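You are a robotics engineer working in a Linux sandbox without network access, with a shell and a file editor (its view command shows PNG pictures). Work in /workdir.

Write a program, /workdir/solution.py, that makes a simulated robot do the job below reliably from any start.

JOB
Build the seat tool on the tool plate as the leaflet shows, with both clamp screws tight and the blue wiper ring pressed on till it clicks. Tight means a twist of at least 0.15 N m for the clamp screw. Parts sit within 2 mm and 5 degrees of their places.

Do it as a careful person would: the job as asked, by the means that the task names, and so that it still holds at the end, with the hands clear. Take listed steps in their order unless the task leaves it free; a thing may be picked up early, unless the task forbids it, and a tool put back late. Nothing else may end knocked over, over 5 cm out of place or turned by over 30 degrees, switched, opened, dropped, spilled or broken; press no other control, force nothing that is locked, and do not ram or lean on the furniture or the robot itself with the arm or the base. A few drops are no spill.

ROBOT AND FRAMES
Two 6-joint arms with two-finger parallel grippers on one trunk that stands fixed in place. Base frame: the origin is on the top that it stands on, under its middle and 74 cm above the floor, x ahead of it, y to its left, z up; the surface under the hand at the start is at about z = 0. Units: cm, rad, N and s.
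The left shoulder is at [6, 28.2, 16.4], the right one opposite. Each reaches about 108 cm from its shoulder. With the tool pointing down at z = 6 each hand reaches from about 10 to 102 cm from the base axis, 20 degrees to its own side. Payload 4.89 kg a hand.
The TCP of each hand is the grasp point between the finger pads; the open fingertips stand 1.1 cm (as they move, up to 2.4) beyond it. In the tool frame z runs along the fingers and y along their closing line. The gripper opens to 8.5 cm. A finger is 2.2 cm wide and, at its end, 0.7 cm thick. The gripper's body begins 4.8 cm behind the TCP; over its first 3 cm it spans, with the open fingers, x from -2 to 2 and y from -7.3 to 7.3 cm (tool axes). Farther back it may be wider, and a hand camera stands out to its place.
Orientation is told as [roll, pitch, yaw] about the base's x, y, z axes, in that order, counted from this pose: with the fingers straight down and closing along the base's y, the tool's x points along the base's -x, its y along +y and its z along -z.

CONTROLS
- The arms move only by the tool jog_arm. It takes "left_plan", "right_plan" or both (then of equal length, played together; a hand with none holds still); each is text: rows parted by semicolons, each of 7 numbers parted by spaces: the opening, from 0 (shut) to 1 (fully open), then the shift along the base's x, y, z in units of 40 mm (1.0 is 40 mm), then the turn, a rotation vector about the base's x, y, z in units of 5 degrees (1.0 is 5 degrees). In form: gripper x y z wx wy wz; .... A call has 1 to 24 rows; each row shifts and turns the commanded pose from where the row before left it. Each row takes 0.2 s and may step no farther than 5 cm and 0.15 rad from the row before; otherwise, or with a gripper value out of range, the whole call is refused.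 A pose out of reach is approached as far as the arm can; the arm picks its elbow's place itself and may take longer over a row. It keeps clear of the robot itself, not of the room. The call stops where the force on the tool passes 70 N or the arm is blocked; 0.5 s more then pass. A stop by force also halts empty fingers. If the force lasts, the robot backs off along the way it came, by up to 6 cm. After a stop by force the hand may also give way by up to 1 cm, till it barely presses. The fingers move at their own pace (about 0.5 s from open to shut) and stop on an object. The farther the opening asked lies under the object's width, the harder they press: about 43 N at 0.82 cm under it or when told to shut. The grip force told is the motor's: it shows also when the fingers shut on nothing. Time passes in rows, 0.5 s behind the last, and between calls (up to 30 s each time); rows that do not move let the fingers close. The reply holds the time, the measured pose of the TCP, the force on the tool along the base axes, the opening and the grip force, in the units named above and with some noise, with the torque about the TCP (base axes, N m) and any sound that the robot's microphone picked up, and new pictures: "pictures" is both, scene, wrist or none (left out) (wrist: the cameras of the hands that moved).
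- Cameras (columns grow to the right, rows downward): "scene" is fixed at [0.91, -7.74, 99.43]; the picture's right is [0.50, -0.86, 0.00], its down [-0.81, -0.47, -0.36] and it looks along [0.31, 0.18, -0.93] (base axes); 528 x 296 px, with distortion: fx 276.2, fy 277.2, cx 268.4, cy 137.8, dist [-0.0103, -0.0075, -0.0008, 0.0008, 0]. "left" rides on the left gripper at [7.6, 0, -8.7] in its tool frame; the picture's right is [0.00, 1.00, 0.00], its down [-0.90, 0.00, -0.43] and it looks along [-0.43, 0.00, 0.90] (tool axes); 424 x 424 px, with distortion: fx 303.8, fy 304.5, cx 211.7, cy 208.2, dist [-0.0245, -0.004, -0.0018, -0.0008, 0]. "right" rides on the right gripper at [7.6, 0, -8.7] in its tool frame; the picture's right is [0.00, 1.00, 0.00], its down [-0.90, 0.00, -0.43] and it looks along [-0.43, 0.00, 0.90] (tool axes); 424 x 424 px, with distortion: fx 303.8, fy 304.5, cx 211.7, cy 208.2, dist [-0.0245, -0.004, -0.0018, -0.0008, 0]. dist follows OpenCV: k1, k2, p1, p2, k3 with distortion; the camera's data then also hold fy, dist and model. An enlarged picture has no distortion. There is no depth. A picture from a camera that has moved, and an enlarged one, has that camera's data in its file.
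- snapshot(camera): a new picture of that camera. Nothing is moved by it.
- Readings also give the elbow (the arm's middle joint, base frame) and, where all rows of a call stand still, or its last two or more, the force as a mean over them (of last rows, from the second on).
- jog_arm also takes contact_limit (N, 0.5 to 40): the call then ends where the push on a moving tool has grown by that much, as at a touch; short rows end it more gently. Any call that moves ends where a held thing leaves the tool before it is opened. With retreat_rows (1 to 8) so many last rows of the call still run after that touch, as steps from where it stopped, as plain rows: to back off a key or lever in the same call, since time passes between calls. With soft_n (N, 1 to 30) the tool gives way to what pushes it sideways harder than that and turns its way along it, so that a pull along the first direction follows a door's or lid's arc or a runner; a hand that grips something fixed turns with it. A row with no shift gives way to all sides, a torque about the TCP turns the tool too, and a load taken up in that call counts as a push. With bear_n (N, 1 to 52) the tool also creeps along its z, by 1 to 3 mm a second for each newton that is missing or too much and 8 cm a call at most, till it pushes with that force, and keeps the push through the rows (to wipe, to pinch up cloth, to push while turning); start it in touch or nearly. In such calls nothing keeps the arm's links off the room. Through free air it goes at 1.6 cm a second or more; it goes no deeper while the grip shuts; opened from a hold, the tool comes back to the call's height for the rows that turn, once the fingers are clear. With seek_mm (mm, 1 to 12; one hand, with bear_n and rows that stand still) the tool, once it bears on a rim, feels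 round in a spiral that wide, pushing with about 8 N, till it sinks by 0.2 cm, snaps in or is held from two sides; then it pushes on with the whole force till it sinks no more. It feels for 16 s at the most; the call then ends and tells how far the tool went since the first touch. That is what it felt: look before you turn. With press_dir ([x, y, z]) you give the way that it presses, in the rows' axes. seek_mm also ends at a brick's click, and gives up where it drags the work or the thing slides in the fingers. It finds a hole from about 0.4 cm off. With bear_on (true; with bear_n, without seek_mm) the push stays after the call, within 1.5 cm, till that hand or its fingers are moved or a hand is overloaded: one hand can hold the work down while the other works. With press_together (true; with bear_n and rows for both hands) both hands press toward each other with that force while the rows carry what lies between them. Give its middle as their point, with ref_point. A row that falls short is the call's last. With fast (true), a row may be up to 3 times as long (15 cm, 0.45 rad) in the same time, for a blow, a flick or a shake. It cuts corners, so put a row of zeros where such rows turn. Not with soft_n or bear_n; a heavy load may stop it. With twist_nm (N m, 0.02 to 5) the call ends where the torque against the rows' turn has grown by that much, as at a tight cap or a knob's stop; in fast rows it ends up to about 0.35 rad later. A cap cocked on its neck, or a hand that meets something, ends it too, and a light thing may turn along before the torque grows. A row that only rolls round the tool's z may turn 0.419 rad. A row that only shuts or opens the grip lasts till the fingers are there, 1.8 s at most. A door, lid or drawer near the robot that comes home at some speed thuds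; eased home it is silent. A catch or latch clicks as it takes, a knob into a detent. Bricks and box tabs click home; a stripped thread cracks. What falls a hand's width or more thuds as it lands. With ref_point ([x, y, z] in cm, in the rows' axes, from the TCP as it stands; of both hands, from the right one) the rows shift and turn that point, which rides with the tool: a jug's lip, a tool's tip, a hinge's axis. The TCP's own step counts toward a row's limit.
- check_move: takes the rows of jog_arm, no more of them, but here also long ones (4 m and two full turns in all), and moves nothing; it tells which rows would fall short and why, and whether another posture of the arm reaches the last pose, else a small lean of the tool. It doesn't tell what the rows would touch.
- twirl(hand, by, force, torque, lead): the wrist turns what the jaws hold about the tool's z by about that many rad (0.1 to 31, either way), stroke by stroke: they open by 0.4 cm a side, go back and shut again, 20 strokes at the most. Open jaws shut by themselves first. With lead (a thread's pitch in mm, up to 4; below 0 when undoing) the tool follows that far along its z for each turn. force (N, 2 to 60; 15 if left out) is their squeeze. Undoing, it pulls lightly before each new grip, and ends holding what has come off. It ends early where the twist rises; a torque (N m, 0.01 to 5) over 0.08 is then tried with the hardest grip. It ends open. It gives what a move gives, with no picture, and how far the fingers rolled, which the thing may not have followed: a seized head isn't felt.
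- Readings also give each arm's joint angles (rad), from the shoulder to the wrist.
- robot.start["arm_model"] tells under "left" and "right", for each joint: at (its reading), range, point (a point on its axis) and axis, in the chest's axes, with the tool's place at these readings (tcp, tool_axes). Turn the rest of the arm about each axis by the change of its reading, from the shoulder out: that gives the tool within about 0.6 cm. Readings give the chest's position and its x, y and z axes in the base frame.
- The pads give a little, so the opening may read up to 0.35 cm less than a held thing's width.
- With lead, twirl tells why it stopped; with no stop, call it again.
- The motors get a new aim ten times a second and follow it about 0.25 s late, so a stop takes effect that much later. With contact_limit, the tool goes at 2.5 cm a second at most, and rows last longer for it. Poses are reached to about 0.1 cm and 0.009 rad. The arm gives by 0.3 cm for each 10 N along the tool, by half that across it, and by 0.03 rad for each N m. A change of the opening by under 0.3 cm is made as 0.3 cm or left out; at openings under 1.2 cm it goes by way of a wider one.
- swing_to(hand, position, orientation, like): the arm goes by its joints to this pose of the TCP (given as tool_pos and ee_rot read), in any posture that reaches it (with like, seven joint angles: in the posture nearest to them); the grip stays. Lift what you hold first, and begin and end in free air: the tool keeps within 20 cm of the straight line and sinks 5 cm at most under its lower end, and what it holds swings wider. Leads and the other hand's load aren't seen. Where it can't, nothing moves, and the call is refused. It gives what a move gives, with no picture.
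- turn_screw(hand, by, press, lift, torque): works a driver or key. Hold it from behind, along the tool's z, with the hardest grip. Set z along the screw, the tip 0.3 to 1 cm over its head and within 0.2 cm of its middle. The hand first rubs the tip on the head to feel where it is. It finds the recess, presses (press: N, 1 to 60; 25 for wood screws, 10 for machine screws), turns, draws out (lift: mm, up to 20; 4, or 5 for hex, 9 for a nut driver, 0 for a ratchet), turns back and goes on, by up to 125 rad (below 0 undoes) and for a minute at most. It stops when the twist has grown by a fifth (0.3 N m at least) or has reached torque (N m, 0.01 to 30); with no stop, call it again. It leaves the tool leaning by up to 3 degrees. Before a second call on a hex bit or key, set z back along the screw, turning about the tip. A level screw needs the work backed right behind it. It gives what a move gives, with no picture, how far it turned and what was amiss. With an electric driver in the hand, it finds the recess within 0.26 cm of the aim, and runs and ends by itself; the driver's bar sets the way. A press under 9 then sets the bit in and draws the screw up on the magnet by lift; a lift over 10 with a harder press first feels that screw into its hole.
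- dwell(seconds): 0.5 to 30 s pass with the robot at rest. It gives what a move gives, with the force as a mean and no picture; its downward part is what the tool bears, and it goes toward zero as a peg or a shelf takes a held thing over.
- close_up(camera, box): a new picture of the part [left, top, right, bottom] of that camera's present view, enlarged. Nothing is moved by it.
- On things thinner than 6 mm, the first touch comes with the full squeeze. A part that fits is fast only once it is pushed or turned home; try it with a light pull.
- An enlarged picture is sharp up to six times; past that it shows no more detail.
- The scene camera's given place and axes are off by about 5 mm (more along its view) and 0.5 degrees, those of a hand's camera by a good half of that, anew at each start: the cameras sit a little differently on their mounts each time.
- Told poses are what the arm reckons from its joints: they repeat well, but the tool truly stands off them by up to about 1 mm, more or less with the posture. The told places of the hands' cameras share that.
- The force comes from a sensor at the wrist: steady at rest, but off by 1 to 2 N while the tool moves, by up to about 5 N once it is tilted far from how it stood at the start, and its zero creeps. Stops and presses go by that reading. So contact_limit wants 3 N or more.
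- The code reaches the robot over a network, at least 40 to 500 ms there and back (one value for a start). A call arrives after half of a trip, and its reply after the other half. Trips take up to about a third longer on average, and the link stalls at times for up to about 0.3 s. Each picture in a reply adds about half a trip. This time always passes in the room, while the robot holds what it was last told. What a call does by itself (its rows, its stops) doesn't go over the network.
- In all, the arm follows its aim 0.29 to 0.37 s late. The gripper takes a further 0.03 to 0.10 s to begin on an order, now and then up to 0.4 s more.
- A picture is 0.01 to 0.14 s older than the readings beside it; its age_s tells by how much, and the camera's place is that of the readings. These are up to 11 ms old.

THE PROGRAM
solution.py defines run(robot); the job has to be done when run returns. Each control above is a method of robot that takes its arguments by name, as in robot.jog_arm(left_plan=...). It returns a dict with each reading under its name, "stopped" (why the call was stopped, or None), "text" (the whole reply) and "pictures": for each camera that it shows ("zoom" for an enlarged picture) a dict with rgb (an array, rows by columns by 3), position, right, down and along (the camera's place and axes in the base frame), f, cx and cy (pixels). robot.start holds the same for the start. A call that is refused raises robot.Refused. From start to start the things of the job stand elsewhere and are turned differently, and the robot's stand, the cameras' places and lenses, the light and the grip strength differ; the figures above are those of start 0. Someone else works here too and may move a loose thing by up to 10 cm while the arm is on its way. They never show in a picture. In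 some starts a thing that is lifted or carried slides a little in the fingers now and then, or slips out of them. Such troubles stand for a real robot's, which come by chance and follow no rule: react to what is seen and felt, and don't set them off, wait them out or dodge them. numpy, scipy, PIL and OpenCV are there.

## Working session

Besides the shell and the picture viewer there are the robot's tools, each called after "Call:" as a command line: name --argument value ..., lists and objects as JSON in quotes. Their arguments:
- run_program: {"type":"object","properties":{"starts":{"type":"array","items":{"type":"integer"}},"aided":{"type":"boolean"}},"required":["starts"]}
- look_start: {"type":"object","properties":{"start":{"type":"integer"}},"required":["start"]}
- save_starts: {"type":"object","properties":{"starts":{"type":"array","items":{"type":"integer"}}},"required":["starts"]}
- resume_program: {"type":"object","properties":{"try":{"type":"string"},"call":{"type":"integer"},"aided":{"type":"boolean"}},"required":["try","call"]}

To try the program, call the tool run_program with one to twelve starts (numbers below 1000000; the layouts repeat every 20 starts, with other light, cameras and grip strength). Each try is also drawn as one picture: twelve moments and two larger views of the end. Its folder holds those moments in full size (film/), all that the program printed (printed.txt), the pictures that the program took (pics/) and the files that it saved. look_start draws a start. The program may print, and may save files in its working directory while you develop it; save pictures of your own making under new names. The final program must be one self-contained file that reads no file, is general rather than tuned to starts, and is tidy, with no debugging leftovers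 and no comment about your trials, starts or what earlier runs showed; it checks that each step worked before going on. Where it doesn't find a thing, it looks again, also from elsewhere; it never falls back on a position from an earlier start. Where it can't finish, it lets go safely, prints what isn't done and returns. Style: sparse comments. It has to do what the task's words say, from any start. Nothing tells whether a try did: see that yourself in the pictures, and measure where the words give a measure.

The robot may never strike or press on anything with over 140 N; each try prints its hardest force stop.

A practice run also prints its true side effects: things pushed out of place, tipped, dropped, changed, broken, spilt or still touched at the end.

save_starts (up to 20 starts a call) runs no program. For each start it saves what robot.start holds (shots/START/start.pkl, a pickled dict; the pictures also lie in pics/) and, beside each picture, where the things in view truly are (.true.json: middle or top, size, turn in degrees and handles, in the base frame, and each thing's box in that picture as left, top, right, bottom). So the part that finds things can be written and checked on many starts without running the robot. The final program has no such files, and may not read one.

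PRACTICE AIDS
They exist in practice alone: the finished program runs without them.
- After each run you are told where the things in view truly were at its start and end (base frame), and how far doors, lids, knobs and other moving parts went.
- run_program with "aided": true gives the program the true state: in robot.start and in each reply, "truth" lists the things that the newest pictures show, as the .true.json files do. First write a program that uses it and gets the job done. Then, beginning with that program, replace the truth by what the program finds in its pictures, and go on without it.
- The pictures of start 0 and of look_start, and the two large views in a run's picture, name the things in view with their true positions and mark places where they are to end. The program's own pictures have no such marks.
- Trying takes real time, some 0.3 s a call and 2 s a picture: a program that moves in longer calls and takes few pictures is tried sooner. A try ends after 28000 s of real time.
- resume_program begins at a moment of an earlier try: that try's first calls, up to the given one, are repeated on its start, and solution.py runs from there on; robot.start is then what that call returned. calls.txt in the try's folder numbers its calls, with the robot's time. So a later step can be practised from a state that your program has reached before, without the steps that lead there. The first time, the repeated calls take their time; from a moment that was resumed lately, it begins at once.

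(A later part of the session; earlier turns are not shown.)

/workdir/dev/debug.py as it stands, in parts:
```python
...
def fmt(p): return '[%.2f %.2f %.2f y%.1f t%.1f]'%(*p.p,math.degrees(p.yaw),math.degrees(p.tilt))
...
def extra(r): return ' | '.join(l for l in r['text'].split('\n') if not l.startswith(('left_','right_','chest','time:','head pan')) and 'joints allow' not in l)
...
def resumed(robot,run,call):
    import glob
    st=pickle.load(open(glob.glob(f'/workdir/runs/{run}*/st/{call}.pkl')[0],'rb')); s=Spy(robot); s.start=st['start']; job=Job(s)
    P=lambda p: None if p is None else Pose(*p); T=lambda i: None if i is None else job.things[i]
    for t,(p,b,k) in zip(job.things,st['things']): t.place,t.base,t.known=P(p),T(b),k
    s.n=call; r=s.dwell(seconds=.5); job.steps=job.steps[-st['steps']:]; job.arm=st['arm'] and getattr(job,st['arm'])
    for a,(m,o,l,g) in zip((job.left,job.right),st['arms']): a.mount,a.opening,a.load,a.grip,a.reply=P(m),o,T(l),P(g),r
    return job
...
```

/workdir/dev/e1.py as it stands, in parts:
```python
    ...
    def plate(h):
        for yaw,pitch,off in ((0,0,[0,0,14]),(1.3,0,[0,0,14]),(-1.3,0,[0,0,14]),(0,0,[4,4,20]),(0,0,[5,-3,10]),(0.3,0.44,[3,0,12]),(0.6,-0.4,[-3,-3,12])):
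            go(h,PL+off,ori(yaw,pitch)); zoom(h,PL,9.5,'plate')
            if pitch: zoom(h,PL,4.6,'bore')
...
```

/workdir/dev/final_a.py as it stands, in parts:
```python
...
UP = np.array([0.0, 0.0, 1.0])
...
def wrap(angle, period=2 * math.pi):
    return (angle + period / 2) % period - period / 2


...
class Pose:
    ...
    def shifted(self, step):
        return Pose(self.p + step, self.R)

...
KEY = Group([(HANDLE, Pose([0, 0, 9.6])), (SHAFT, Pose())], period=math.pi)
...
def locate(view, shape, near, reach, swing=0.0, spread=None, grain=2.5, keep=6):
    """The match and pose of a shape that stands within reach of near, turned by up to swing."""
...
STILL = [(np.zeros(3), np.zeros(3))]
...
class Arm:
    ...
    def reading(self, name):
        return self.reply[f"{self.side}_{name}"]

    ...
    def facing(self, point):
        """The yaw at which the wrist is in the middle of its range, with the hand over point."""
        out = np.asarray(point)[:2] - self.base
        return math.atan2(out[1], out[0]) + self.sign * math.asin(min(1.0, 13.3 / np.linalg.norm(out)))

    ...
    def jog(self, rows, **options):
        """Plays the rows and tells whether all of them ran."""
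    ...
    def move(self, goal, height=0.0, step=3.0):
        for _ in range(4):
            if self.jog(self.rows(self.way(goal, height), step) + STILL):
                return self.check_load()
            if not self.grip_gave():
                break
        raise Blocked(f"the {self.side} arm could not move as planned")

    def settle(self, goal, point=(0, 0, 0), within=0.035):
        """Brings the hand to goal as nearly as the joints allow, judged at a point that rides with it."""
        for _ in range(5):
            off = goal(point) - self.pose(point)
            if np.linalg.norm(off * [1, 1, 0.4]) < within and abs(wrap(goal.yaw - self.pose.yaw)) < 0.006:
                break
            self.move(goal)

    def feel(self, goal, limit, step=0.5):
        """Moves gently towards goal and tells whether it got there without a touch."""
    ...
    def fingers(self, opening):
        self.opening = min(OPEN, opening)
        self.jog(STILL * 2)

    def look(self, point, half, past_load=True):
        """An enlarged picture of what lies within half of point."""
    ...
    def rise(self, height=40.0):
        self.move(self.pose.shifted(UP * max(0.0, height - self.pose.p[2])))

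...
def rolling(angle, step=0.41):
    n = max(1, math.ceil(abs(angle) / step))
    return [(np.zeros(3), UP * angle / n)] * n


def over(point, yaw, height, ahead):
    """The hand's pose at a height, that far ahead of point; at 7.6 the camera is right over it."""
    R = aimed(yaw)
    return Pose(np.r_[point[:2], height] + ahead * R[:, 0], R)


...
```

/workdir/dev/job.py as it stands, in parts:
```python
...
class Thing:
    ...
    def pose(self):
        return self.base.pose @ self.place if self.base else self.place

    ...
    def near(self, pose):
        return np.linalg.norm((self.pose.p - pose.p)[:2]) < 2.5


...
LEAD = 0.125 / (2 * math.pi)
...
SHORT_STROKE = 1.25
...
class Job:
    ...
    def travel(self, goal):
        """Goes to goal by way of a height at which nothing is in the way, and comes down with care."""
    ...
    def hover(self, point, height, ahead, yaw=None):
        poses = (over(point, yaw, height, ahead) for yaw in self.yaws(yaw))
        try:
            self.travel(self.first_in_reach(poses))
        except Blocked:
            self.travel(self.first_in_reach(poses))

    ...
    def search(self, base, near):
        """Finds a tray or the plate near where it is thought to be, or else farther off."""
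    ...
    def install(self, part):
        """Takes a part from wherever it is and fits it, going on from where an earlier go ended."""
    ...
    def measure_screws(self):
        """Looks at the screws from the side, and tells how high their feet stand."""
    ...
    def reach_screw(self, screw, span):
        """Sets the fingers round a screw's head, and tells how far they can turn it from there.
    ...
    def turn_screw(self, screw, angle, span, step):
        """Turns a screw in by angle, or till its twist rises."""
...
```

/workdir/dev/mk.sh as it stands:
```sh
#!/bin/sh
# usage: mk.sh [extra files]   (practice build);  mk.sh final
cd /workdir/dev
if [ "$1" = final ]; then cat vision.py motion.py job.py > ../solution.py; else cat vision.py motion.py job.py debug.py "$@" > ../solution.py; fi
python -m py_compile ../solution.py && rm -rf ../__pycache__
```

```bash
cd /workdir; cat > dev/f5.py <<'EOF'
def true(name,near=None):
    ts=[t for t in _SPY[0].truth if name in t['name']]
    return ts[0] if near is None else min(ts,key=lambda t:np.linalg.norm(np.array(t['centre'])[:2]-near[:2]))
def take_key(job):
    arm=job.arm; key=[t for t in job.things if t.name=='hex key'][0]
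    job.search(key.base,5); arm.opening=3.5
    job.hover(key.pose.p,22,3)
    v=arm.look(key.pose([0,0,8]),6); m,p=locate(v,KEY,key.pose,.6,.1,[.3,.3,.05,.02,.02,.1]); print('key',m,fmt(p),true('key'))
    f=arm.facing(p.p); g=Pose(p([0,0,11.4]),yaw=f+wrap(p.yaw-f,math.pi))
    job.travel(g.shifted(UP*3)); arm.settle(g.shifted(UP*2)); arm.feel(g,8); arm.settle(g); arm.fingers(0); print('gap',arm.gap)
    arm.feel(g.shifted(UP*7),15); arm.rise(21); return key
def into(job,screw):
    arm=job.arm; top=screw.pose([0,0,3]); g=Pose(top+UP*(11.4+.5),yaw=arm.facing(top))
    arm.move(g.shifted(UP*1),21); arm.settle(g)
    arm.reply=r=_SPY[0].turn_screw(hand='right',by=.05,press=10,lift=0,torque=.1); print('into',extra(r),fmt(arm.pose),true('screw',top)['yaw'],true('key'))
def kprobe(job,screw,sign,most,limit,step=.02):
    arm=job.arm; z=arm.reading('moment')[2]; out=[]; h0=arm.pose.yaw; y0=true('screw',screw.pose.p)['yaw']
    for k in range(70):
        arm.jog(rolling(sign*step)+STILL); m=-sign*(arm.reading('moment')[2]); y=true('screw',screw.pose.p)['yaw']
        out.append('%.0f:%.2f/%g'%(math.degrees(arm.pose.yaw-h0),m,y))
        if m>limit or abs(y-y0)>most: break
    print(screw.name[:6],'tighten' if sign<0 else 'undo','from %.2f'%z,' '.join(out),true('clamp')['tilt'],true('oval'))
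def out_of(job):
    arm=job.arm
    for k in range(12):
        m=arm.reading('moment')[2]
        if abs(m)<.04: break
        arm.jog(rolling(math.copysign(.015,m))+STILL)
    arm.feel(arm.pose.shifted(UP*2),15)
def run(robot):
    job=resumed(robot,'038_start18',363); spy=_SPY[0]; a,b=job.screws; take_key(job); job.arm.look(job.plate.pose([0,0,4]),7); spy.snapshot(camera='right')
    job.arm.move(over(job.plate.pose.p,job.arm.facing(job.plate.pose.p),22,6),21); spy.snapshot(camera='right'); print([t['name'] for t in spy.truth])
    into(job,a); kprobe(job,a,-1,90,.6); kprobe(job,a,1,30,.8); kprobe(job,a,-1,90,.6); out_of(job)
    into(job,b); kprobe(job,b,-1,90,.6); kprobe(job,b,1,30,.8); kprobe(job,b,-1,90,.6); out_of(job)
EOF
dev/mk.sh f3.py f5.py
```

```text
(no output)
```

Call:
resume_program --try "038_start18" --call 363 --aided true

```text
start 18: the program crashed; ended at 566 s after 29 calls; force stops 0; side effects: tool key is still touched; picture: runs/040_start18/film.png
truly, at the start (base frame, cm): tool plate middle [29.3, 6.8, 1.4], turned 32.0 degrees; bronze guide bush middle [28.6, 25.8, 3.0], turned -90.0 degrees; oval clamp middle [21.6, 33.8, 1.8], turned -90.0 degrees; seat mandrel middle [28.5, -9.1, 4.4], turned -91.0 degrees; brass setting ring middle [21.6, -17.0, 1.6], turned -91.0 degrees; blue wiper ring middle [21.7, -9.0, 1.0], turned -91.0 degrees; seat tool leaflet middle [54.0, 1.7, 13.3], turned -82.0 degrees; yellow hex key middle [29.0, 35.4, 6.2], turned -90.0 degrees; mandrel tray middle [25.0, -13.0, 1.0], turned -91.0 degrees
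truly, at the end (base frame, cm): tool plate middle [29.3, 6.8, 1.4], turned 32.0 degrees; bronze guide bush middle [29.3, 6.8, 3.3], turned -50.0 degrees; oval clamp middle [29.3, 6.8, 3.8], turned -150.0 degrees; seat mandrel middle [28.5, -9.1, 4.4], turned -91.0 degrees; pilot pin middle [28.4, -17.1, 3.6], turned -91.0 degrees; brass setting ring middle [21.6, -17.0, 1.6], turned -91.0 degrees; clamp screw middle [32.6, 8.8, 3.6], turned -81.0 degrees; clamp screw middle [26.0, 4.7, 3.6], turned 134.0 degrees; blue wiper ring middle [21.7, -9.0, 1.0], turned -91.0 degrees; yellow hex key middle [32.6, 8.8, 11.5], turned -131.0 degrees; seat tool leaflet middle [54.0, 1.7, 13.3], turned -82.0 degrees; mandrel tray middle [25.0, -13.0, 1.0], turned -91.0 degrees; bush tray middle [25.0, 31.0, 2.4], turned -90.0 degrees
key 0.7287979938712564 [29.12 35.24 0.46 y-90.1 t1.0] {'name': 'yellow hex key', 'centre': [29.0, 35.4, 6.2], 'size': [8.4, 1.6, 11.4], 'yaw': -90.0, 'tilt': 0, 'foot_top_z': [0.5, 11.9]}
gap 1.59
['tool plate', 'bronze guide bush', 'oval clamp', 'seat mandrel', 'pilot pin', 'brass setting ring', 'clamp screw', 'clamp screw', 'blue wiper ring', 'yellow hex key', 'seat tool leaflet', 'bush tray', 'mandrel tray']
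Traceback (most recent call last):
  File "solution.py", line 1608, in run
    into(job,a); kprobe(job,a,-1,90,.6); kprobe(job,a,1,30,.8); kprobe(job,a,-1,90,.6); out_of(job)
    ~~~~^^^^^^^
  File "solution.py", line 1590, in into
    arm.reply=r=_SPY[0].turn_screw(hand='right',by=.05,press=10,lift=0,torque=.1); print('into',extra(r),fmt(arm.pose),true('screw',top)['yaw'],true('key'))
                ~~~~~~~~~~~~~~~~~~^^^^^^^^^^^^^^^^^^^^^^^^^^^^^^^^^^^^^^^^^^^^^^^
  File "solution.py", line 1486, in f
    r=getattr(s._r,name)(**k); s.n+=1; s.t=r.get('time',s.t)
Refused: too small a turn
```

```bash
cd /workdir; sed -i 's/by=.05,press/by=.2,press/' dev/f5.py; dev/mk.sh f3.py f5.py
```

```text
(no output)
```

Call:
resume_program --try "038_start18" --call 363 --aided true

```text
start 18: the program ran to its end; ended at 792 s after 185 calls; force stops 0; side effects: tool key is still touched; picture: runs/041_start18/film.png
truly, at the start (base frame, cm): tool plate middle [29.3, 6.8, 1.4], turned 32.0 degrees; bronze guide bush middle [28.6, 25.8, 3.0], turned -90.0 degrees; oval clamp middle [21.6, 33.8, 1.8], turned -90.0 degrees; seat mandrel middle [28.5, -9.1, 4.4], turned -91.0 degrees; brass setting ring middle [21.6, -17.0, 1.6], turned -91.0 degrees; blue wiper ring middle [21.7, -9.0, 1.0], turned -91.0 degrees; seat tool leaflet middle [54.0, 1.7, 13.3], turned -82.0 degrees; yellow hex key middle [29.0, 35.4, 6.2], turned -90.0 degrees; mandrel tray middle [25.0, -13.0, 1.0], turned -91.0 degrees
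truly, at the end (base frame, cm): tool plate middle [29.3, 6.8, 1.4], turned 32.0 degrees; bronze guide bush middle [29.3, 6.8, 3.3], turned -50.0 degrees; oval clamp middle [29.3, 6.8, 3.8], turned -150.0 degrees; seat mandrel middle [28.5, -9.1, 4.4], turned -91.0 degrees; pilot pin middle [28.4, -17.1, 3.6], turned -91.0 degrees; brass setting ring middle [21.6, -17.0, 1.6], turned -91.0 degrees; clamp screw middle [32.6, 8.8, 3.6], turned -80.0 degrees; clamp screw middle [26.0, 4.7, 3.6], turned 134.0 degrees; blue wiper ring middle [21.7, -9.0, 1.0], turned -91.0 degrees; yellow hex key middle [26.0, 4.7, 12.3], turned -174.0 degrees; mandrel tray middle [25.0, -13.0, 1.0], turned -91.0 degrees; seat tool leaflet middle [54.0, 1.7, 13.3], turned -82.0 degrees; bush tray middle [25.0, 31.0, 2.4], turned -90.0 degrees
:-0.01/-80 17:0.01/-80 18:0.03/-80 19:0.15/-80 20:0.23/-79 22:0.22/-78 23:0.19/-77 24:0.14/-76 25:0.14/-74 26:0.13/-73 28:0.13/-72 29:0.13/-71 30:0.10/-70 31:0.17/-69 32:0.07/-67 33:0.06/-66 34:0.06/-65 36:0.05/-64 36:0.05/-63 38:0.05/-62 39:0.04/-61 40:0.05/-59 41:0.09/-58 42:0.11/-57 44:0.08/-56 45:0.03/-55 46:0.03/-53 47:0.08/-53 48:0.09/-51 49:0.05/-50 0 {'name': 'oval clamp', 'centre': [29.3, 6.8, 3.8], 'size': [10.1, 5.7, 1.0], 'yaw': -149.0, 'tilt': 0, 'foot_top_z': [3.3, 4.3]}
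first  tighten from -0.05 -1:-0.01/-50 -2:0.02/-50 -3:0.01/-50 -4:0.00/-50 -6:0.00/-50 -7:0.01/-49 -8:0.00/-49 -9:-0.01/-49 -10:0.00/-49 -12:0.00/-49 -12:0.00/-49 -14:0.02/-49 -15:0.02/-49 -16:0.05/-50 -17:0.08/-51 -18:0.04/-52 -19:0.01/-53 -21:0.09/-54 -21:0.10/-56 -23:0.09/-57 -24:0.04/-58 -25:0.12/-59 -26:0.06/-60 -27:0.08/-61 -29:0.10/-62 -30:0.10/-63 -31:0.13/-64 -32:0.14/-66 -33:0.19/-67 -34:0.15/-68 -36:0.16/-69 -37:0.19/-70 -38:0.16/-71 -39:0.18/-72 -40:0.20/-73 -41:0.22/-74 -42:0.22/-75 -43:0.23/-77 -45:0.25/-78 -46:0.25/-79 -47:0.31/-80 -48:0.42/-81 -48:0.58/-81 -50:0.68/-81 0 {'name': 'oval clamp', 'centre': [29.3, 6.8, 3.8], 'size': [10.1, 5.7, 1.0], 'yaw': -150.0, 'tilt': 0, 'foot_top_z': [3.3, 4.3]}
into turned: 0.175 | stopped: the twist has grown [25.88 4.70 15.97 y6.8 t1.3] 134.0 {'name': 'yellow hex key', 'centre': [25.9, 4.7, 10.3], 'size': [8.4, 1.6, 11.4], 'yaw': -173.0, 'tilt': 1, 'foot_top_z': [4.5, 16.1]}
second tighten from 0.06 -1:0.26/134 -2:0.37/134 -3:0.56/134 -3:0.76/134 0 {'name': 'oval clamp', 'centre': [29.3, 6.8, 3.8], 'size': [10.1, 5.7, 1.0], 'yaw': -150.0, 'tilt': 0, 'foot_top_z': [3.3, 4.3]}
second undo from 0.76 0:-0.46/134 1:-0.19/134 2:-0.06/134 3:-0.00/134 4:-0.00/134 5:0.01/134 7:0.01/134 8:-0.00/134 9:-0.00/134 10:-0.00/134 11:0.01/134 12:-0.00/134 13:-0.00/134 15:-0.00/134 16:-0.00/134 17:0.01/134 18:0.02/134 19:0.23/134 20:0.42/134 21:0.56/134 21:0.79/134 23:0.82/134 0 {'name': 'oval clamp', 'centre': [29.3, 6.8, 3.8], 'size': [10.1, 5.7, 1.0], 'yaw': -150.0, 'tilt': 0, 'foot_top_z': [3.3, 4.3]}
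second tighten from -0.82 -1:-0.52/134 -1:-0.39/134 -2:-0.22/134 -3:-0.05/134 -4:0.00/134 -6:-0.01/134 -7:0.00/134 -8:-0.01/134 -9:0.00/134 -10:0.00/134 -11:0.00/134 -13:-0.01/134 -14:-0.01/134 -15:-0.01/134 -16:0.01/134 -17:0.01/134 -18:0.00/134 -19:0.02/134 -20:0.20/134 -21:0.39/134 -22:0.60/134 -23:0.84/134 0 {'name': 'oval clamp', 'centre': [29.3, 6.8, 3.8], 'size': [10.1, 5.7, 1.0], 'yaw': -150.0, 'tilt': 0, 'foot_top_z': [3.3, 4.3]}
```

```bash
cd /workdir; head -c 2200 runs/041_start18/printed.txt; echo; grep -n "heard" runs/041_start18/log.txt runs/038_start18/log.txt runs/035_start18/log.txt | cut -c1-200
```

```text
key 0.7245731574439748 [29.14 35.23 0.46 y-90.1 t1.0] {'name': 'yellow hex key', 'centre': [29.0, 35.4, 6.2], 'size': [8.4, 1.6, 11.4], 'yaw': -90.0, 'tilt': 0, 'foot_top_z': [0.5, 11.9]}
gap 1.59
['tool plate', 'bronze guide bush', 'oval clamp', 'seat mandrel', 'pilot pin', 'brass setting ring', 'clamp screw', 'clamp screw', 'blue wiper ring', 'yellow hex key', 'seat tool leaflet', 'bush tray', 'mandrel tray']
into turned: 0.017 | stopped: the twist has grown [32.63 8.83 15.97 y32.3 t0.5] -80.0 {'name': 'yellow hex key', 'centre': [32.6, 8.8, 10.3], 'size': [8.4, 1.6, 11.4], 'yaw': -147.0, 'tilt': 1, 'foot_top_z': [4.6, 16.1]}
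first  tighten from 0.09 -1:0.27/-80 -2:0.35/-80 -3:0.44/-81 -3:0.72/-81 0 {'name': 'oval clamp', 'centre': [29.3, 6.8, 3.8], 'size': [10.1, 5.7, 1.0], 'yaw': -150.0, 'tilt': 0, 'foot_top_z': [3.3, 4.3]}
first  undo from 0.72 0:-0.39/-81 1:-0.17/-81 2:-0.01/-81 3:-0.01/-81 4:-0.00/-81 6:-0.00/-80 7:0.01/-80 8:-0.00/-80 9:-0.01/-80 10:-0.01/-80 11:-0.00/-80 13:-0.00/-80 14:0.01/-80 15:0.01/-80 16:-0.01/-80 17:0.01/-80 18:0.03/-80 19:0.15/-80 20:0.23/-79 22:0.22/-78 23:0.19/-77 24:0.14/-76 25:0.14/-74 26:0.13/-73 28:0.13/-72 29:0.13/-71 30:0.10/-70 31:0.17/-69 32:0.07/-67 33:0.06/-66 34:0.06/-65 36:0.05/-64 36:0.05/-63 38:0.05/-62 39:0.04/-61 40:0.05/-59 41:0.09/-58 42:0.11/-57 44:0.08/-56 45:0.03/-55 46:0.03/-53 47:0.08/-53 48:0.09/-51 49:0.05/-50 0 {'name': 'oval clamp', 'centre': [29.3, 6.8, 3.8], 'size': [10.1, 5.7, 1.0], 'yaw': -149.0, 'tilt': 0, 'foot_top_z': [3.3, 4.3]}
first  tighten from -0.05 -1:-0.01/-50 -2:0.02/-50 -3:0.01/-50 -4:0.00/-50 -6:0.00/-50 -7:0.01/-49 -8:0.00/-49 -9:-0.01/-49 -10:0.00/-49 -12:0.00/-49 -12:0.00/-49 -14:0.02/-49 -15:0.02/-49 -16:0.05/-50 -17:0.08/-51 -18:0.04/-52 -19:0.01/-53 -21:0.09/-54 -21:0.10/-56 -23:0.09/-57 -24:0.04/-58 -25:0.12/-59 -26:0.06/-60 -27:0.08/-61 -29:0.10/-62 -30:0.10/-63 -31:0.13/-64 -32:0.14/-66 -33:0.19/-67 -34:0.15/-68 -36:0.16/-69 -37:0.19/-70 -38:0.16/-71 -39:0.18/-72 -40:0.20/-73 -41:0.22/-74 -42:0.22/-75 -43:0.23/-77 -45:0.25/-78 -46:0.25/-79 -47:0.31/-80 -48:0.42/-81 -48:0.58/-81 -50:0.68/-81 0 {'name': 'oval clamp', 'centre': [29.3, 6.8, 3.8], 'size': [10.1, 5.7, 1.0], 'yaw'
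runs/035_start18/log.txt:206:      #392 t596 contact_limit=38 [29.43, 6.71, 8.59] F [-1.9, -0.6, 2.7] Mz 0.02 gap 2.76 0.1 heard: snap | stopped in row 24 (left hand): touch 
```

```bash
cd /workdir
cat > dev/f4.py <<'EOF'
def run(robot):
    job=resumed(robot,'038_start18',254); spy=_SPY[0]; a,b=job.screws; take_key(job)
    job.arm.move(over(job.plate.pose.p,job.arm.facing(job.plate.pose.p),22,6),21); spy.snapshot(camera='right'); print(true('screw',a.pose.p),true('screw',b.pose.p))
    into(job,b); kprobe(job,b,-1,90,.4); kprobe(job,b,1,45,.9); kprobe(job,b,-1,90,.4); out_of(job)
EOF
sed -i "s/,true('clamp')\['tilt'\],true('oval'))/,true('oval')['yaw'],true('oval')['tilt'],true('oval')['foot_top_z'])/" dev/f5.py
dev/mk.sh f3.py f5.py f4.py
```

```text
(no output)
```

Call:
resume_program --try "038_start18" --call 254 --aided true

```text
start 18: the program ran to its end; ended at 726 s after 242 calls; force stops 0; side effects: tool key is still touched; picture: runs/042_start18/film.png
truly, at the start (base frame, cm): tool plate middle [29.3, 6.8, 1.4], turned 32.0 degrees; bronze guide bush middle [28.6, 25.8, 3.0], turned -90.0 degrees; oval clamp middle [21.6, 33.8, 1.8], turned -90.0 degrees; seat mandrel middle [28.5, -9.1, 4.4], turned -91.0 degrees; brass setting ring middle [21.6, -17.0, 1.6], turned -91.0 degrees; blue wiper ring middle [21.7, -9.0, 1.0], turned -91.0 degrees; seat tool leaflet middle [54.0, 1.7, 13.3], turned -82.0 degrees; yellow hex key middle [29.0, 35.4, 6.2], turned -90.0 degrees; mandrel tray middle [25.0, -13.0, 1.0], turned -91.0 degrees
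truly, at the end (base frame, cm): tool plate middle [29.3, 6.8, 1.4], turned 32.0 degrees; bronze guide bush middle [29.3, 6.8, 3.3], turned -49.0 degrees; oval clamp middle [29.3, 6.8, 3.8], turned -149.0 degrees; seat mandrel middle [28.5, -9.1, 4.4], turned -91.0 degrees; pilot pin middle [28.4, -17.1, 3.6], turned -91.0 degrees; brass setting ring middle [21.6, -17.0, 1.6], turned -91.0 degrees; clamp screw middle [32.6, 8.8, 3.7], turned -120.0 degrees; clamp screw middle [26.0, 4.7, 3.6], turned 136.0 degrees; blue wiper ring middle [21.7, -9.0, 1.0], turned -91.0 degrees; yellow hex key middle [25.9, 4.4, 12.8], turned 145.0 degrees; mandrel tray middle [25.0, -13.0, 1.0], turned -91.0 degrees; seat tool leaflet middle [54.0, 1.7, 13.3], turned -82.0 degrees; bush tray middle [25.0, 31.0, 2.4], turned -90.0 degrees
0/136 -30:0.00/136 -31:0.01/136 -32:0.00/136 -34:-0.01/136 -34:0.00/136 -36:0.00/136 -37:0.00/136 -38:0.01/136 -39:0.00/137 -40:0.00/137 -41:0.00/137 -43:0.00/137 -44:-0.01/137 -45:0.01/137 -46:0.00/137 -47:0.00/137 -48:0.01/137 -50:0.00/138 -51:0.00/138 -52:0.01/138 -53:0.01/138 -54:0.00/138 -55:0.00/137 -56:0.00/137 -58:0.01/137 -59:0.00/137 -60:0.02/137 -61:0.00/136 -62:0.01/136 -63:0.00/136 -64:-0.01/136 -66:0.00/136 -67:0.01/136 -68:-0.01/136 -69:0.00/136 -70:0.00/136 -71:0.00/136 -73:0.00/136 -74:0.01/136 -75:0.00/136 -76:0.00/136 -77:0.00/136 -78:0.00/136 -79:0.00/136 -81:-0.01/136 -149.0 1 [3.2, 4.4]
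second undo from -0.01 1:0.01/136 2:-0.00/136 3:0.01/136 4:-0.00/136 6:-0.00/136 7:0.01/136 8:-0.00/136 9:0.01/136 10:-0.00/136 12:-0.00/136 12:-0.01/136 14:-0.00/136 15:-0.00/136 16:-0.00/136 17:-0.00/136 18:0.01/136 19:-0.00/136 20:0.01/136 21:-0.00/136 23:0.02/136 24:-0.00/136 25:0.01/136 26:0.01/136 27:0.01/136 28:-0.00/136 30:-0.00/136 31:-0.01/136 32:-0.01/136 33:0.01/136 34:0.01/136 35:0.01/136 36:0.01/136 38:-0.00/136 39:-0.01/136 40:-0.00/136 41:-0.00/136 42:-0.00/136 43:-0.00/136 45:-0.00/136 46:-0.00/136 47:-0.01/136 48:-0.01/136 50:-0.00/136 51:-0.00/136 52:-0.01/136 53:-0.00/136 54:-0.00/136 55:-0.00/136 56:-0.01/136 57:-0.00/136 59:0.01/136 60:-0.00/136 61:0.01/136 62:-0.00/136 63:-0.00/136 64:-0.00/136 65:-0.01/136 66:-0.01/136 68:-0.00/136 69:-0.00/136 70:-0.00/136 71:0.01/136 72:-0.00/136 73:-0.00/136 75:-0.00/136 76:-0.00/136 77:-0.01/136 78:-0.00/136 79:-0.00/136 80:0.01/136 -149.0 1 [3.2, 4.4]
second tighten from -0.01 -1:0.00/136 -2:0.00/136 -3:0.00/136 -4:0.00/136 -6:0.00/136 -7:0.00/136 -8:0.01/136 -9:0.00/136 -10:0.00/136 -11:0.01/136 -12:0.00/136 -13:0.00/136 -15:0.00/136 -16:0.00/136 -17:0.01/136 -18:0.01/136 -19:0.00/136 -21:0.01/136 -22:0.00/136 -23:0.00/136 -24:0.00/136 -25:-0.01/136 -27:0.01/136 -28:-0.01/136 -29:0.00/136 -30:0.00/136 -31:0.00/136 -32:0.00/136 -33:0.00/136 -34:0.00/136 -35:0.00/136 -37:0.01/136 -38:0.01/136 -39:-0.01/136 -40:0.00/136 -41:0.00/136 -42:0.01/136 -44:0.00/136 -45:-0.01/136 -46:0.00/136 -47:0.00/136 -48:0.00/136 -49:0.00/136 -50:0.00/136 -51:-0.01/136 -53:0.00/136 -54:0.00/136 -55:0.01/136 -56:0.00/136 -57:0.02/136 -59:0.01/136 -60:0.01/136 -61:0.01/136 -62:0.01/136 -63:0.01/136 -64:0.01/136 -66:0.01/136 -67:0.01/136 -68:0.01/136 -69:-0.01/136 -70:0.00/136 -71:0.00/136 -72:-0.01/136 -73:0.00/136 -74:0.00/136 -76:-0.01/136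 -77:-0.01/136 -78:0.00/136 -79:0.00/136 -80:0.00/136 -149.0 1 [3.2, 4.4]
```

```bash
cd /workdir; head -c 700 runs/042_start18/printed.txt; cat > dev/f6.py <<'EOF'
def probe(job,screw,sign,most,step=.04,strokes=3):
    spy=_SPY[0]; arm=job.arm
    point,back,span=job.reach_screw(screw,SHORT_STROKE)
    def yaw(): return true('screw',point)['yaw']
    back=back if sign<0 else back-span; y0=yaw()
    for stroke in range(strokes):
        arm.jog(rolling(back)+[(point - arm.pose.p, np.zeros(3))]+STILL)
        z=arm.reading('moment')[2]; arm.fingers(0); out=[]; gaps=[arm.gap]; ms=[]; done=False
        for k in range(int(1.25/step)):
            arm.jog(rolling(sign*step)+STILL); m=-sign*(arm.reading('moment')[2]-z); gaps.append(arm.gap); ms.append(m)
            if arm.gap<1.26: out.append('%.2f/%.2f/%g'%(m,arm.gap,yaw()))
            done=gaps[-1]>min(gaps)+.1 and max(ms)>.15 or abs(math.degrees(wrap(math.radians(yaw()-y0))))>most
            if done: break
        arm.fingers(1.65); back=-sign*step*(k+1); c=true('oval')
        print(screw.name[:6],'tighten' if sign<0 else 'undo',' '.join(out),'| clamp',c['yaw'],c['tilt'],c['foot_top_z'])
        if done: break
    arm.rise(10)
EOF
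cat > dev/f4.py <<'EOF'
def run(robot):
    job=resumed(robot,'038_start18',254); spy=_SPY[0]; job.measure_screws(); a,b=job.screws; print(true('screw',a.pose.p),true('screw',b.pose.p))
    probe(job,b,-1,200); probe(job,b,1,45); probe(job,b,-1,200); probe(job,b,1,45)
EOF
dev/mk.sh f3.py f5.py f6.py f4.py
```

```text
key 0.7341121264765549 [29.17 35.25 0.47 y-90.1 t1.1] {'name': 'yellow hex key', 'centre': [29.0, 35.4, 6.2], 'size': [8.4, 1.6, 11.4], 'yaw': -90.0, 'tilt': 0, 'foot_top_z': [0.5, 11.9]}
gap 1.59
{'name': 'clamp screw', 'centre': [32.6, 8.8, 3.7], 'size': [1.3, 1.3, 3.0], 'yaw': -121.0, 'tilt': 0, 'foot_top_z': [2.2, 5.2]} {'name': 'clamp screw', 'centre': [26.0, 4.7, 3.6], 'size': [1.3, 1.3, 3.0], 'yaw': 133.0, 'tilt': 0, 'foot_top_z': [2.1, 5.1]}
into turned: 0.0 | stopped: the bit has found no recess [25.91 4.45 16.44 y45.5 t1.2] 135.0 {'name': 'yellow hex key', 'centre': [25.9, 4.5, 10.8], 'size': [8.4, 1.6, 11.4], 'yaw': -134.0, 'tilt': 1, 'foot_top_z': [5.0, 16.5]}
second tighten from
```

Call:
resume_program --try "038_start18" --call 254 --aided true

```text
start 18: the program ran to its end; ended at 598 s after 190 calls; force stops 0; side effects: none; picture: runs/043_start18/film.png
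truly, at the start (base frame, cm): tool plate middle [29.3, 6.8, 1.4], turned 32.0 degrees; bronze guide bush middle [28.6, 25.8, 3.0], turned -90.0 degrees; oval clamp middle [21.6, 33.8, 1.8], turned -90.0 degrees; seat mandrel middle [28.5, -9.1, 4.4], turned -91.0 degrees; brass setting ring middle [21.6, -17.0, 1.6], turned -91.0 degrees; blue wiper ring middle [21.7, -9.0, 1.0], turned -91.0 degrees; seat tool leaflet middle [54.0, 1.7, 13.3], turned -82.0 degrees; yellow hex key middle [29.0, 35.4, 6.2], turned -90.0 degrees; mandrel tray middle [25.0, -13.0, 1.0], turned -91.0 degrees
truly, at the end (base frame, cm): tool plate middle [29.3, 6.8, 1.4], turned 32.0 degrees; bronze guide bush middle [29.3, 6.8, 3.3], turned -49.0 degrees; oval clamp middle [29.3, 6.8, 3.8], turned -149.0 degrees; seat mandrel middle [28.5, -9.1, 4.4], turned -91.0 degrees; brass setting ring middle [21.6, -17.0, 1.6], turned -91.0 degrees; clamp screw middle [32.6, 8.8, 3.7], turned -122.0 degrees; clamp screw middle [26.0, 4.7, 3.6], turned 170.0 degrees; blue wiper ring middle [21.7, -9.0, 1.0], turned -91.0 degrees; mandrel tray middle [25.0, -13.0, 1.0], turned -91.0 degrees; seat tool leaflet middle [54.0, 1.7, 13.3], turned -82.0 degrees; bush tray middle [25.0, 31.0, 2.4], turned -90.0 degrees; yellow hex key middle [29.0, 35.4, 6.2], turned -90.0 degrees
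{'name': 'clamp screw', 'centre': [32.6, 8.8, 3.7], 'size': [1.3, 1.3, 3.0], 'yaw': -121.0, 'tilt': 0, 'foot_top_z': [2.2, 5.2]} {'name': 'clamp screw', 'centre': [26.0, 4.7, 3.6], 'size': [1.3, 1.3, 3.0], 'yaw': 133.0, 'tilt': 0, 'foot_top_z': [2.1, 5.1]}
second tighten -0.03/1.24/133 -0.05/1.24/133 -0.10/1.20/134 -0.09/1.16/135 0.01/1.16/136 0.09/1.16/135 0.14/1.16/134 0.10/1.16/133 0.13/1.16/131 0.15/1.16/130 0.14/1.20/128 0.17/1.20/127 0.16/1.20/125 0.17/1.20/125 0.16/1.24/124 0.18/1.24/123 0.17/1.24/122 | clamp -148.0 1 [3.2, 4.4]
second undo -0.01/1.24/125 -0.04/1.24/125 -0.05/1.24/125 -0.06/1.20/125 -0.09/1.20/125 -0.00/1.16/125 0.06/1.12/125 0.08/1.16/126 0.08/1.16/127 0.13/1.16/129 0.13/1.16/131 0.06/1.16/133 0.03/1.16/136 0.08/1.16/138 0.05/1.16/140 0.05/1.16/143 0.05/1.16/145 0.07/1.16/148 0.05/1.16/150 0.04/1.16/152 0.04/1.16/155 | clamp -149.0 1 [3.3, 4.4]
second undo -0.05/1.16/151 0.03/1.16/152 0.03/1.16/154 0.03/1.16/156 0.03/1.16/158 0.02/1.16/160 0.02/1.16/163 0.01/1.16/165 0.02/1.16/167 | clamp -149.0 1 [3.3, 4.4]
second tighten 0.02/1.16/158 0.03/1.16/155 0.03/1.16/153 0.03/1.16/151 0.05/1.16/148 0.05/1.16/146 0.05/1.16/144 0.07/1.16/141 0.06/1.16/139 0.11/1.16/137 0.10/1.16/135 0.11/1.16/134 0.13/1.16/132 0.11/1.16/130 0.15/1.20/128 0.16/1.20/127 0.16/1.20/126 0.15/1.24/125 0.17/1.24/124 0.15/1.24/124 0.17/1.24/123 | clamp -148.0 1 [3.2, 4.4]
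second undo -0.03/1.24/126 -0.04/1.24/126 -0.04/1.20/126 -0.06/1.20/126 -0.03/1.16/126 0.05/1.16/126 0.08/1.16/127 0.09/1.16/128 0.07/1.16/129 0.06/1.16/131 0.08/1.16/134 0.05/1.16/136 0.08/1.16/138 0.05/1.16/141 0.04/1.16/143 0.02/1.16/145 0.03/1.16/148 0.03/1.16/150 0.03/1.16/152 0.04/1.16/155 | clamp -149.0 1 [3.3, 4.4]
second undo -0.06/1.16/153 0.01/1.16/152 0.04/1.16/154 0.03/1.16/156 0.03/1.16/158 0.02/1.16/161 0.02/1.16/163 0.02/1.16/165 0.02/1.16/167 0.04/1.16/170 | clamp -149.0 1 [3.3, 4.4]
```

```bash
cd /workdir; grep -n " install " runs/035_start18/log.txt | head -5
cat > dev/f4.py <<'EOF'
def run(robot):
    job=resumed(robot,'035_start18',59); spy=_SPY[0]; a,b=job.screws
    job.install(a); job.install(b); h=job.measure_screws(); print(h)
    job.turn_screw(a,(h[0]-2.25)/LEAD,5.4,.41); print(job.measure_screws(),true('screw',a.pose.p))
    job.turn_screw(a,12*1.25,1.25,.1); print(job.measure_screws(),true('screw',a.pose.p)); spy.snapshot(camera='scene'); job.hover(job.plate.pose.p,30,6); spy.snapshot(camera='right')
    probe(job,a,-1,200); probe(job,a,1,45); probe(job,a,-1,200); probe(job,a,-1,200)
EOF
sed -i "s/c=true('oval')/c=([t for t in spy.truth if 'oval' in t['name']] or [spy.truth[0]])[0]/" dev/f6.py
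dev/mk.sh f3.py f5.py f6.py f4.py
```

```text
28:#25 t35 install guide bush
54:#59 t80 install oval clamp
79:#89 t118 install first clamp screw
104:#125 t160 install second clamp screw
177:#339 t524 install wiper ring
```

Call:
resume_program --try "035_start18" --call 59 --aided true

```text
start 18: the program ran to its end; ended at 490 s after 299 calls; force stops 0; side effects: none; picture: runs/044_start18/film.png
truly, at the start (base frame, cm): tool plate middle [29.3, 6.8, 1.4], turned 32.0 degrees; bronze guide bush middle [28.6, 25.8, 3.0], turned -90.0 degrees; oval clamp middle [21.6, 33.8, 1.8], turned -90.0 degrees; seat mandrel middle [28.5, -9.1, 4.4], turned -91.0 degrees; brass setting ring middle [21.6, -17.0, 1.6], turned -91.0 degrees; blue wiper ring middle [21.7, -9.0, 1.0], turned -91.0 degrees; seat tool leaflet middle [54.0, 1.7, 13.3], turned -82.0 degrees; yellow hex key middle [29.0, 35.4, 6.2], turned -90.0 degrees; mandrel tray middle [25.0, -13.0, 1.0], turned -91.0 degrees
truly, at the end (base frame, cm): tool plate middle [29.4, 6.8, 1.4], turned 32.0 degrees; bronze guide bush middle [29.3, 6.8, 3.3], turned -48.0 degrees; oval clamp middle [21.6, 33.8, 1.8], turned -90.0 degrees; seat mandrel middle [28.5, -9.1, 4.4], turned -91.0 degrees; brass setting ring middle [21.6, -17.0, 1.6], turned -91.0 degrees; clamp screw middle [32.7, 8.8, 3.6], turned -122.0 degrees; clamp screw middle [26.0, 4.7, 4.2], turned -150.0 degrees; blue wiper ring middle [21.7, -9.0, 1.0], turned -91.0 degrees; seat tool leaflet middle [54.0, 1.7, 13.3], turned -82.0 degrees; mandrel tray middle [25.0, -13.0, 1.0], turned -91.0 degrees; bush tray middle [25.0, 31.0, 2.4], turned -90.0 degrees; yellow hex key middle [29.0, 35.4, 6.2], turned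 -90.0 degrees
[2.66116641 2.79108359]
[2.3996078  2.70616147] {'name': 'clamp screw', 'centre': [32.7, 8.8, 3.8], 'size': [1.3, 1.3, 3.0], 'yaw': 177.0, 'tilt': 0, 'foot_top_z': [2.3, 5.3]}
[2.13901068 2.67461328] {'name': 'clamp screw', 'centre': [32.7, 8.8, 3.6], 'size': [1.3, 1.3, 3.0], 'yaw': -122.0, 'tilt': 0, 'foot_top_z': [2.1, 5.1]}
first  tighten -0.01/1.24/-122 -0.04/1.24/-122 -0.07/1.20/-122 -0.14/1.20/-122 -0.08/1.16/-122 0.06/1.16/-122 0.14/1.16/-122 0.17/1.16/-122 0.23/1.20/-122 0.23/1.20/-122 0.23/1.24/-122 0.19/1.24/-122 | clamp -90.0 0 [1.3, 2.3]
first  undo -0.04/1.24/-122 -0.03/1.24/-122 -0.06/1.20/-122 -0.10/1.20/-122 -0.03/1.16/-122 0.05/1.12/-122 0.16/1.16/-122 0.10/1.16/-122 0.26/1.20/-122 0.23/1.24/-122 | clamp -90.0 0 [1.3, 2.3]
first  tighten -0.04/1.24/-122 -0.04/1.24/-122 -0.06/1.20/-122 -0.14/1.20/-122 -0.06/1.16/-122 -0.02/1.16/-122 0.16/1.16/-122 0.19/1.16/-122 0.26/1.20/-122 0.22/1.20/-122 0.22/1.24/-122 0.21/1.24/-122 | clamp -90.0 0 [1.3, 2.3]
first  tighten -0.02/1.24/-122 -0.03/1.24/-122 -0.04/1.20/-122 -0.07/1.20/-122 -0.05/1.16/-122 0.02/1.16/-122 0.16/1.16/-122 0.26/1.16/-122 0.27/1.20/-122 0.26/1.20/-122 0.24/1.24/-122 0.22/1.24/-122 | clamp -90.0 0 [1.3, 2.3]
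```

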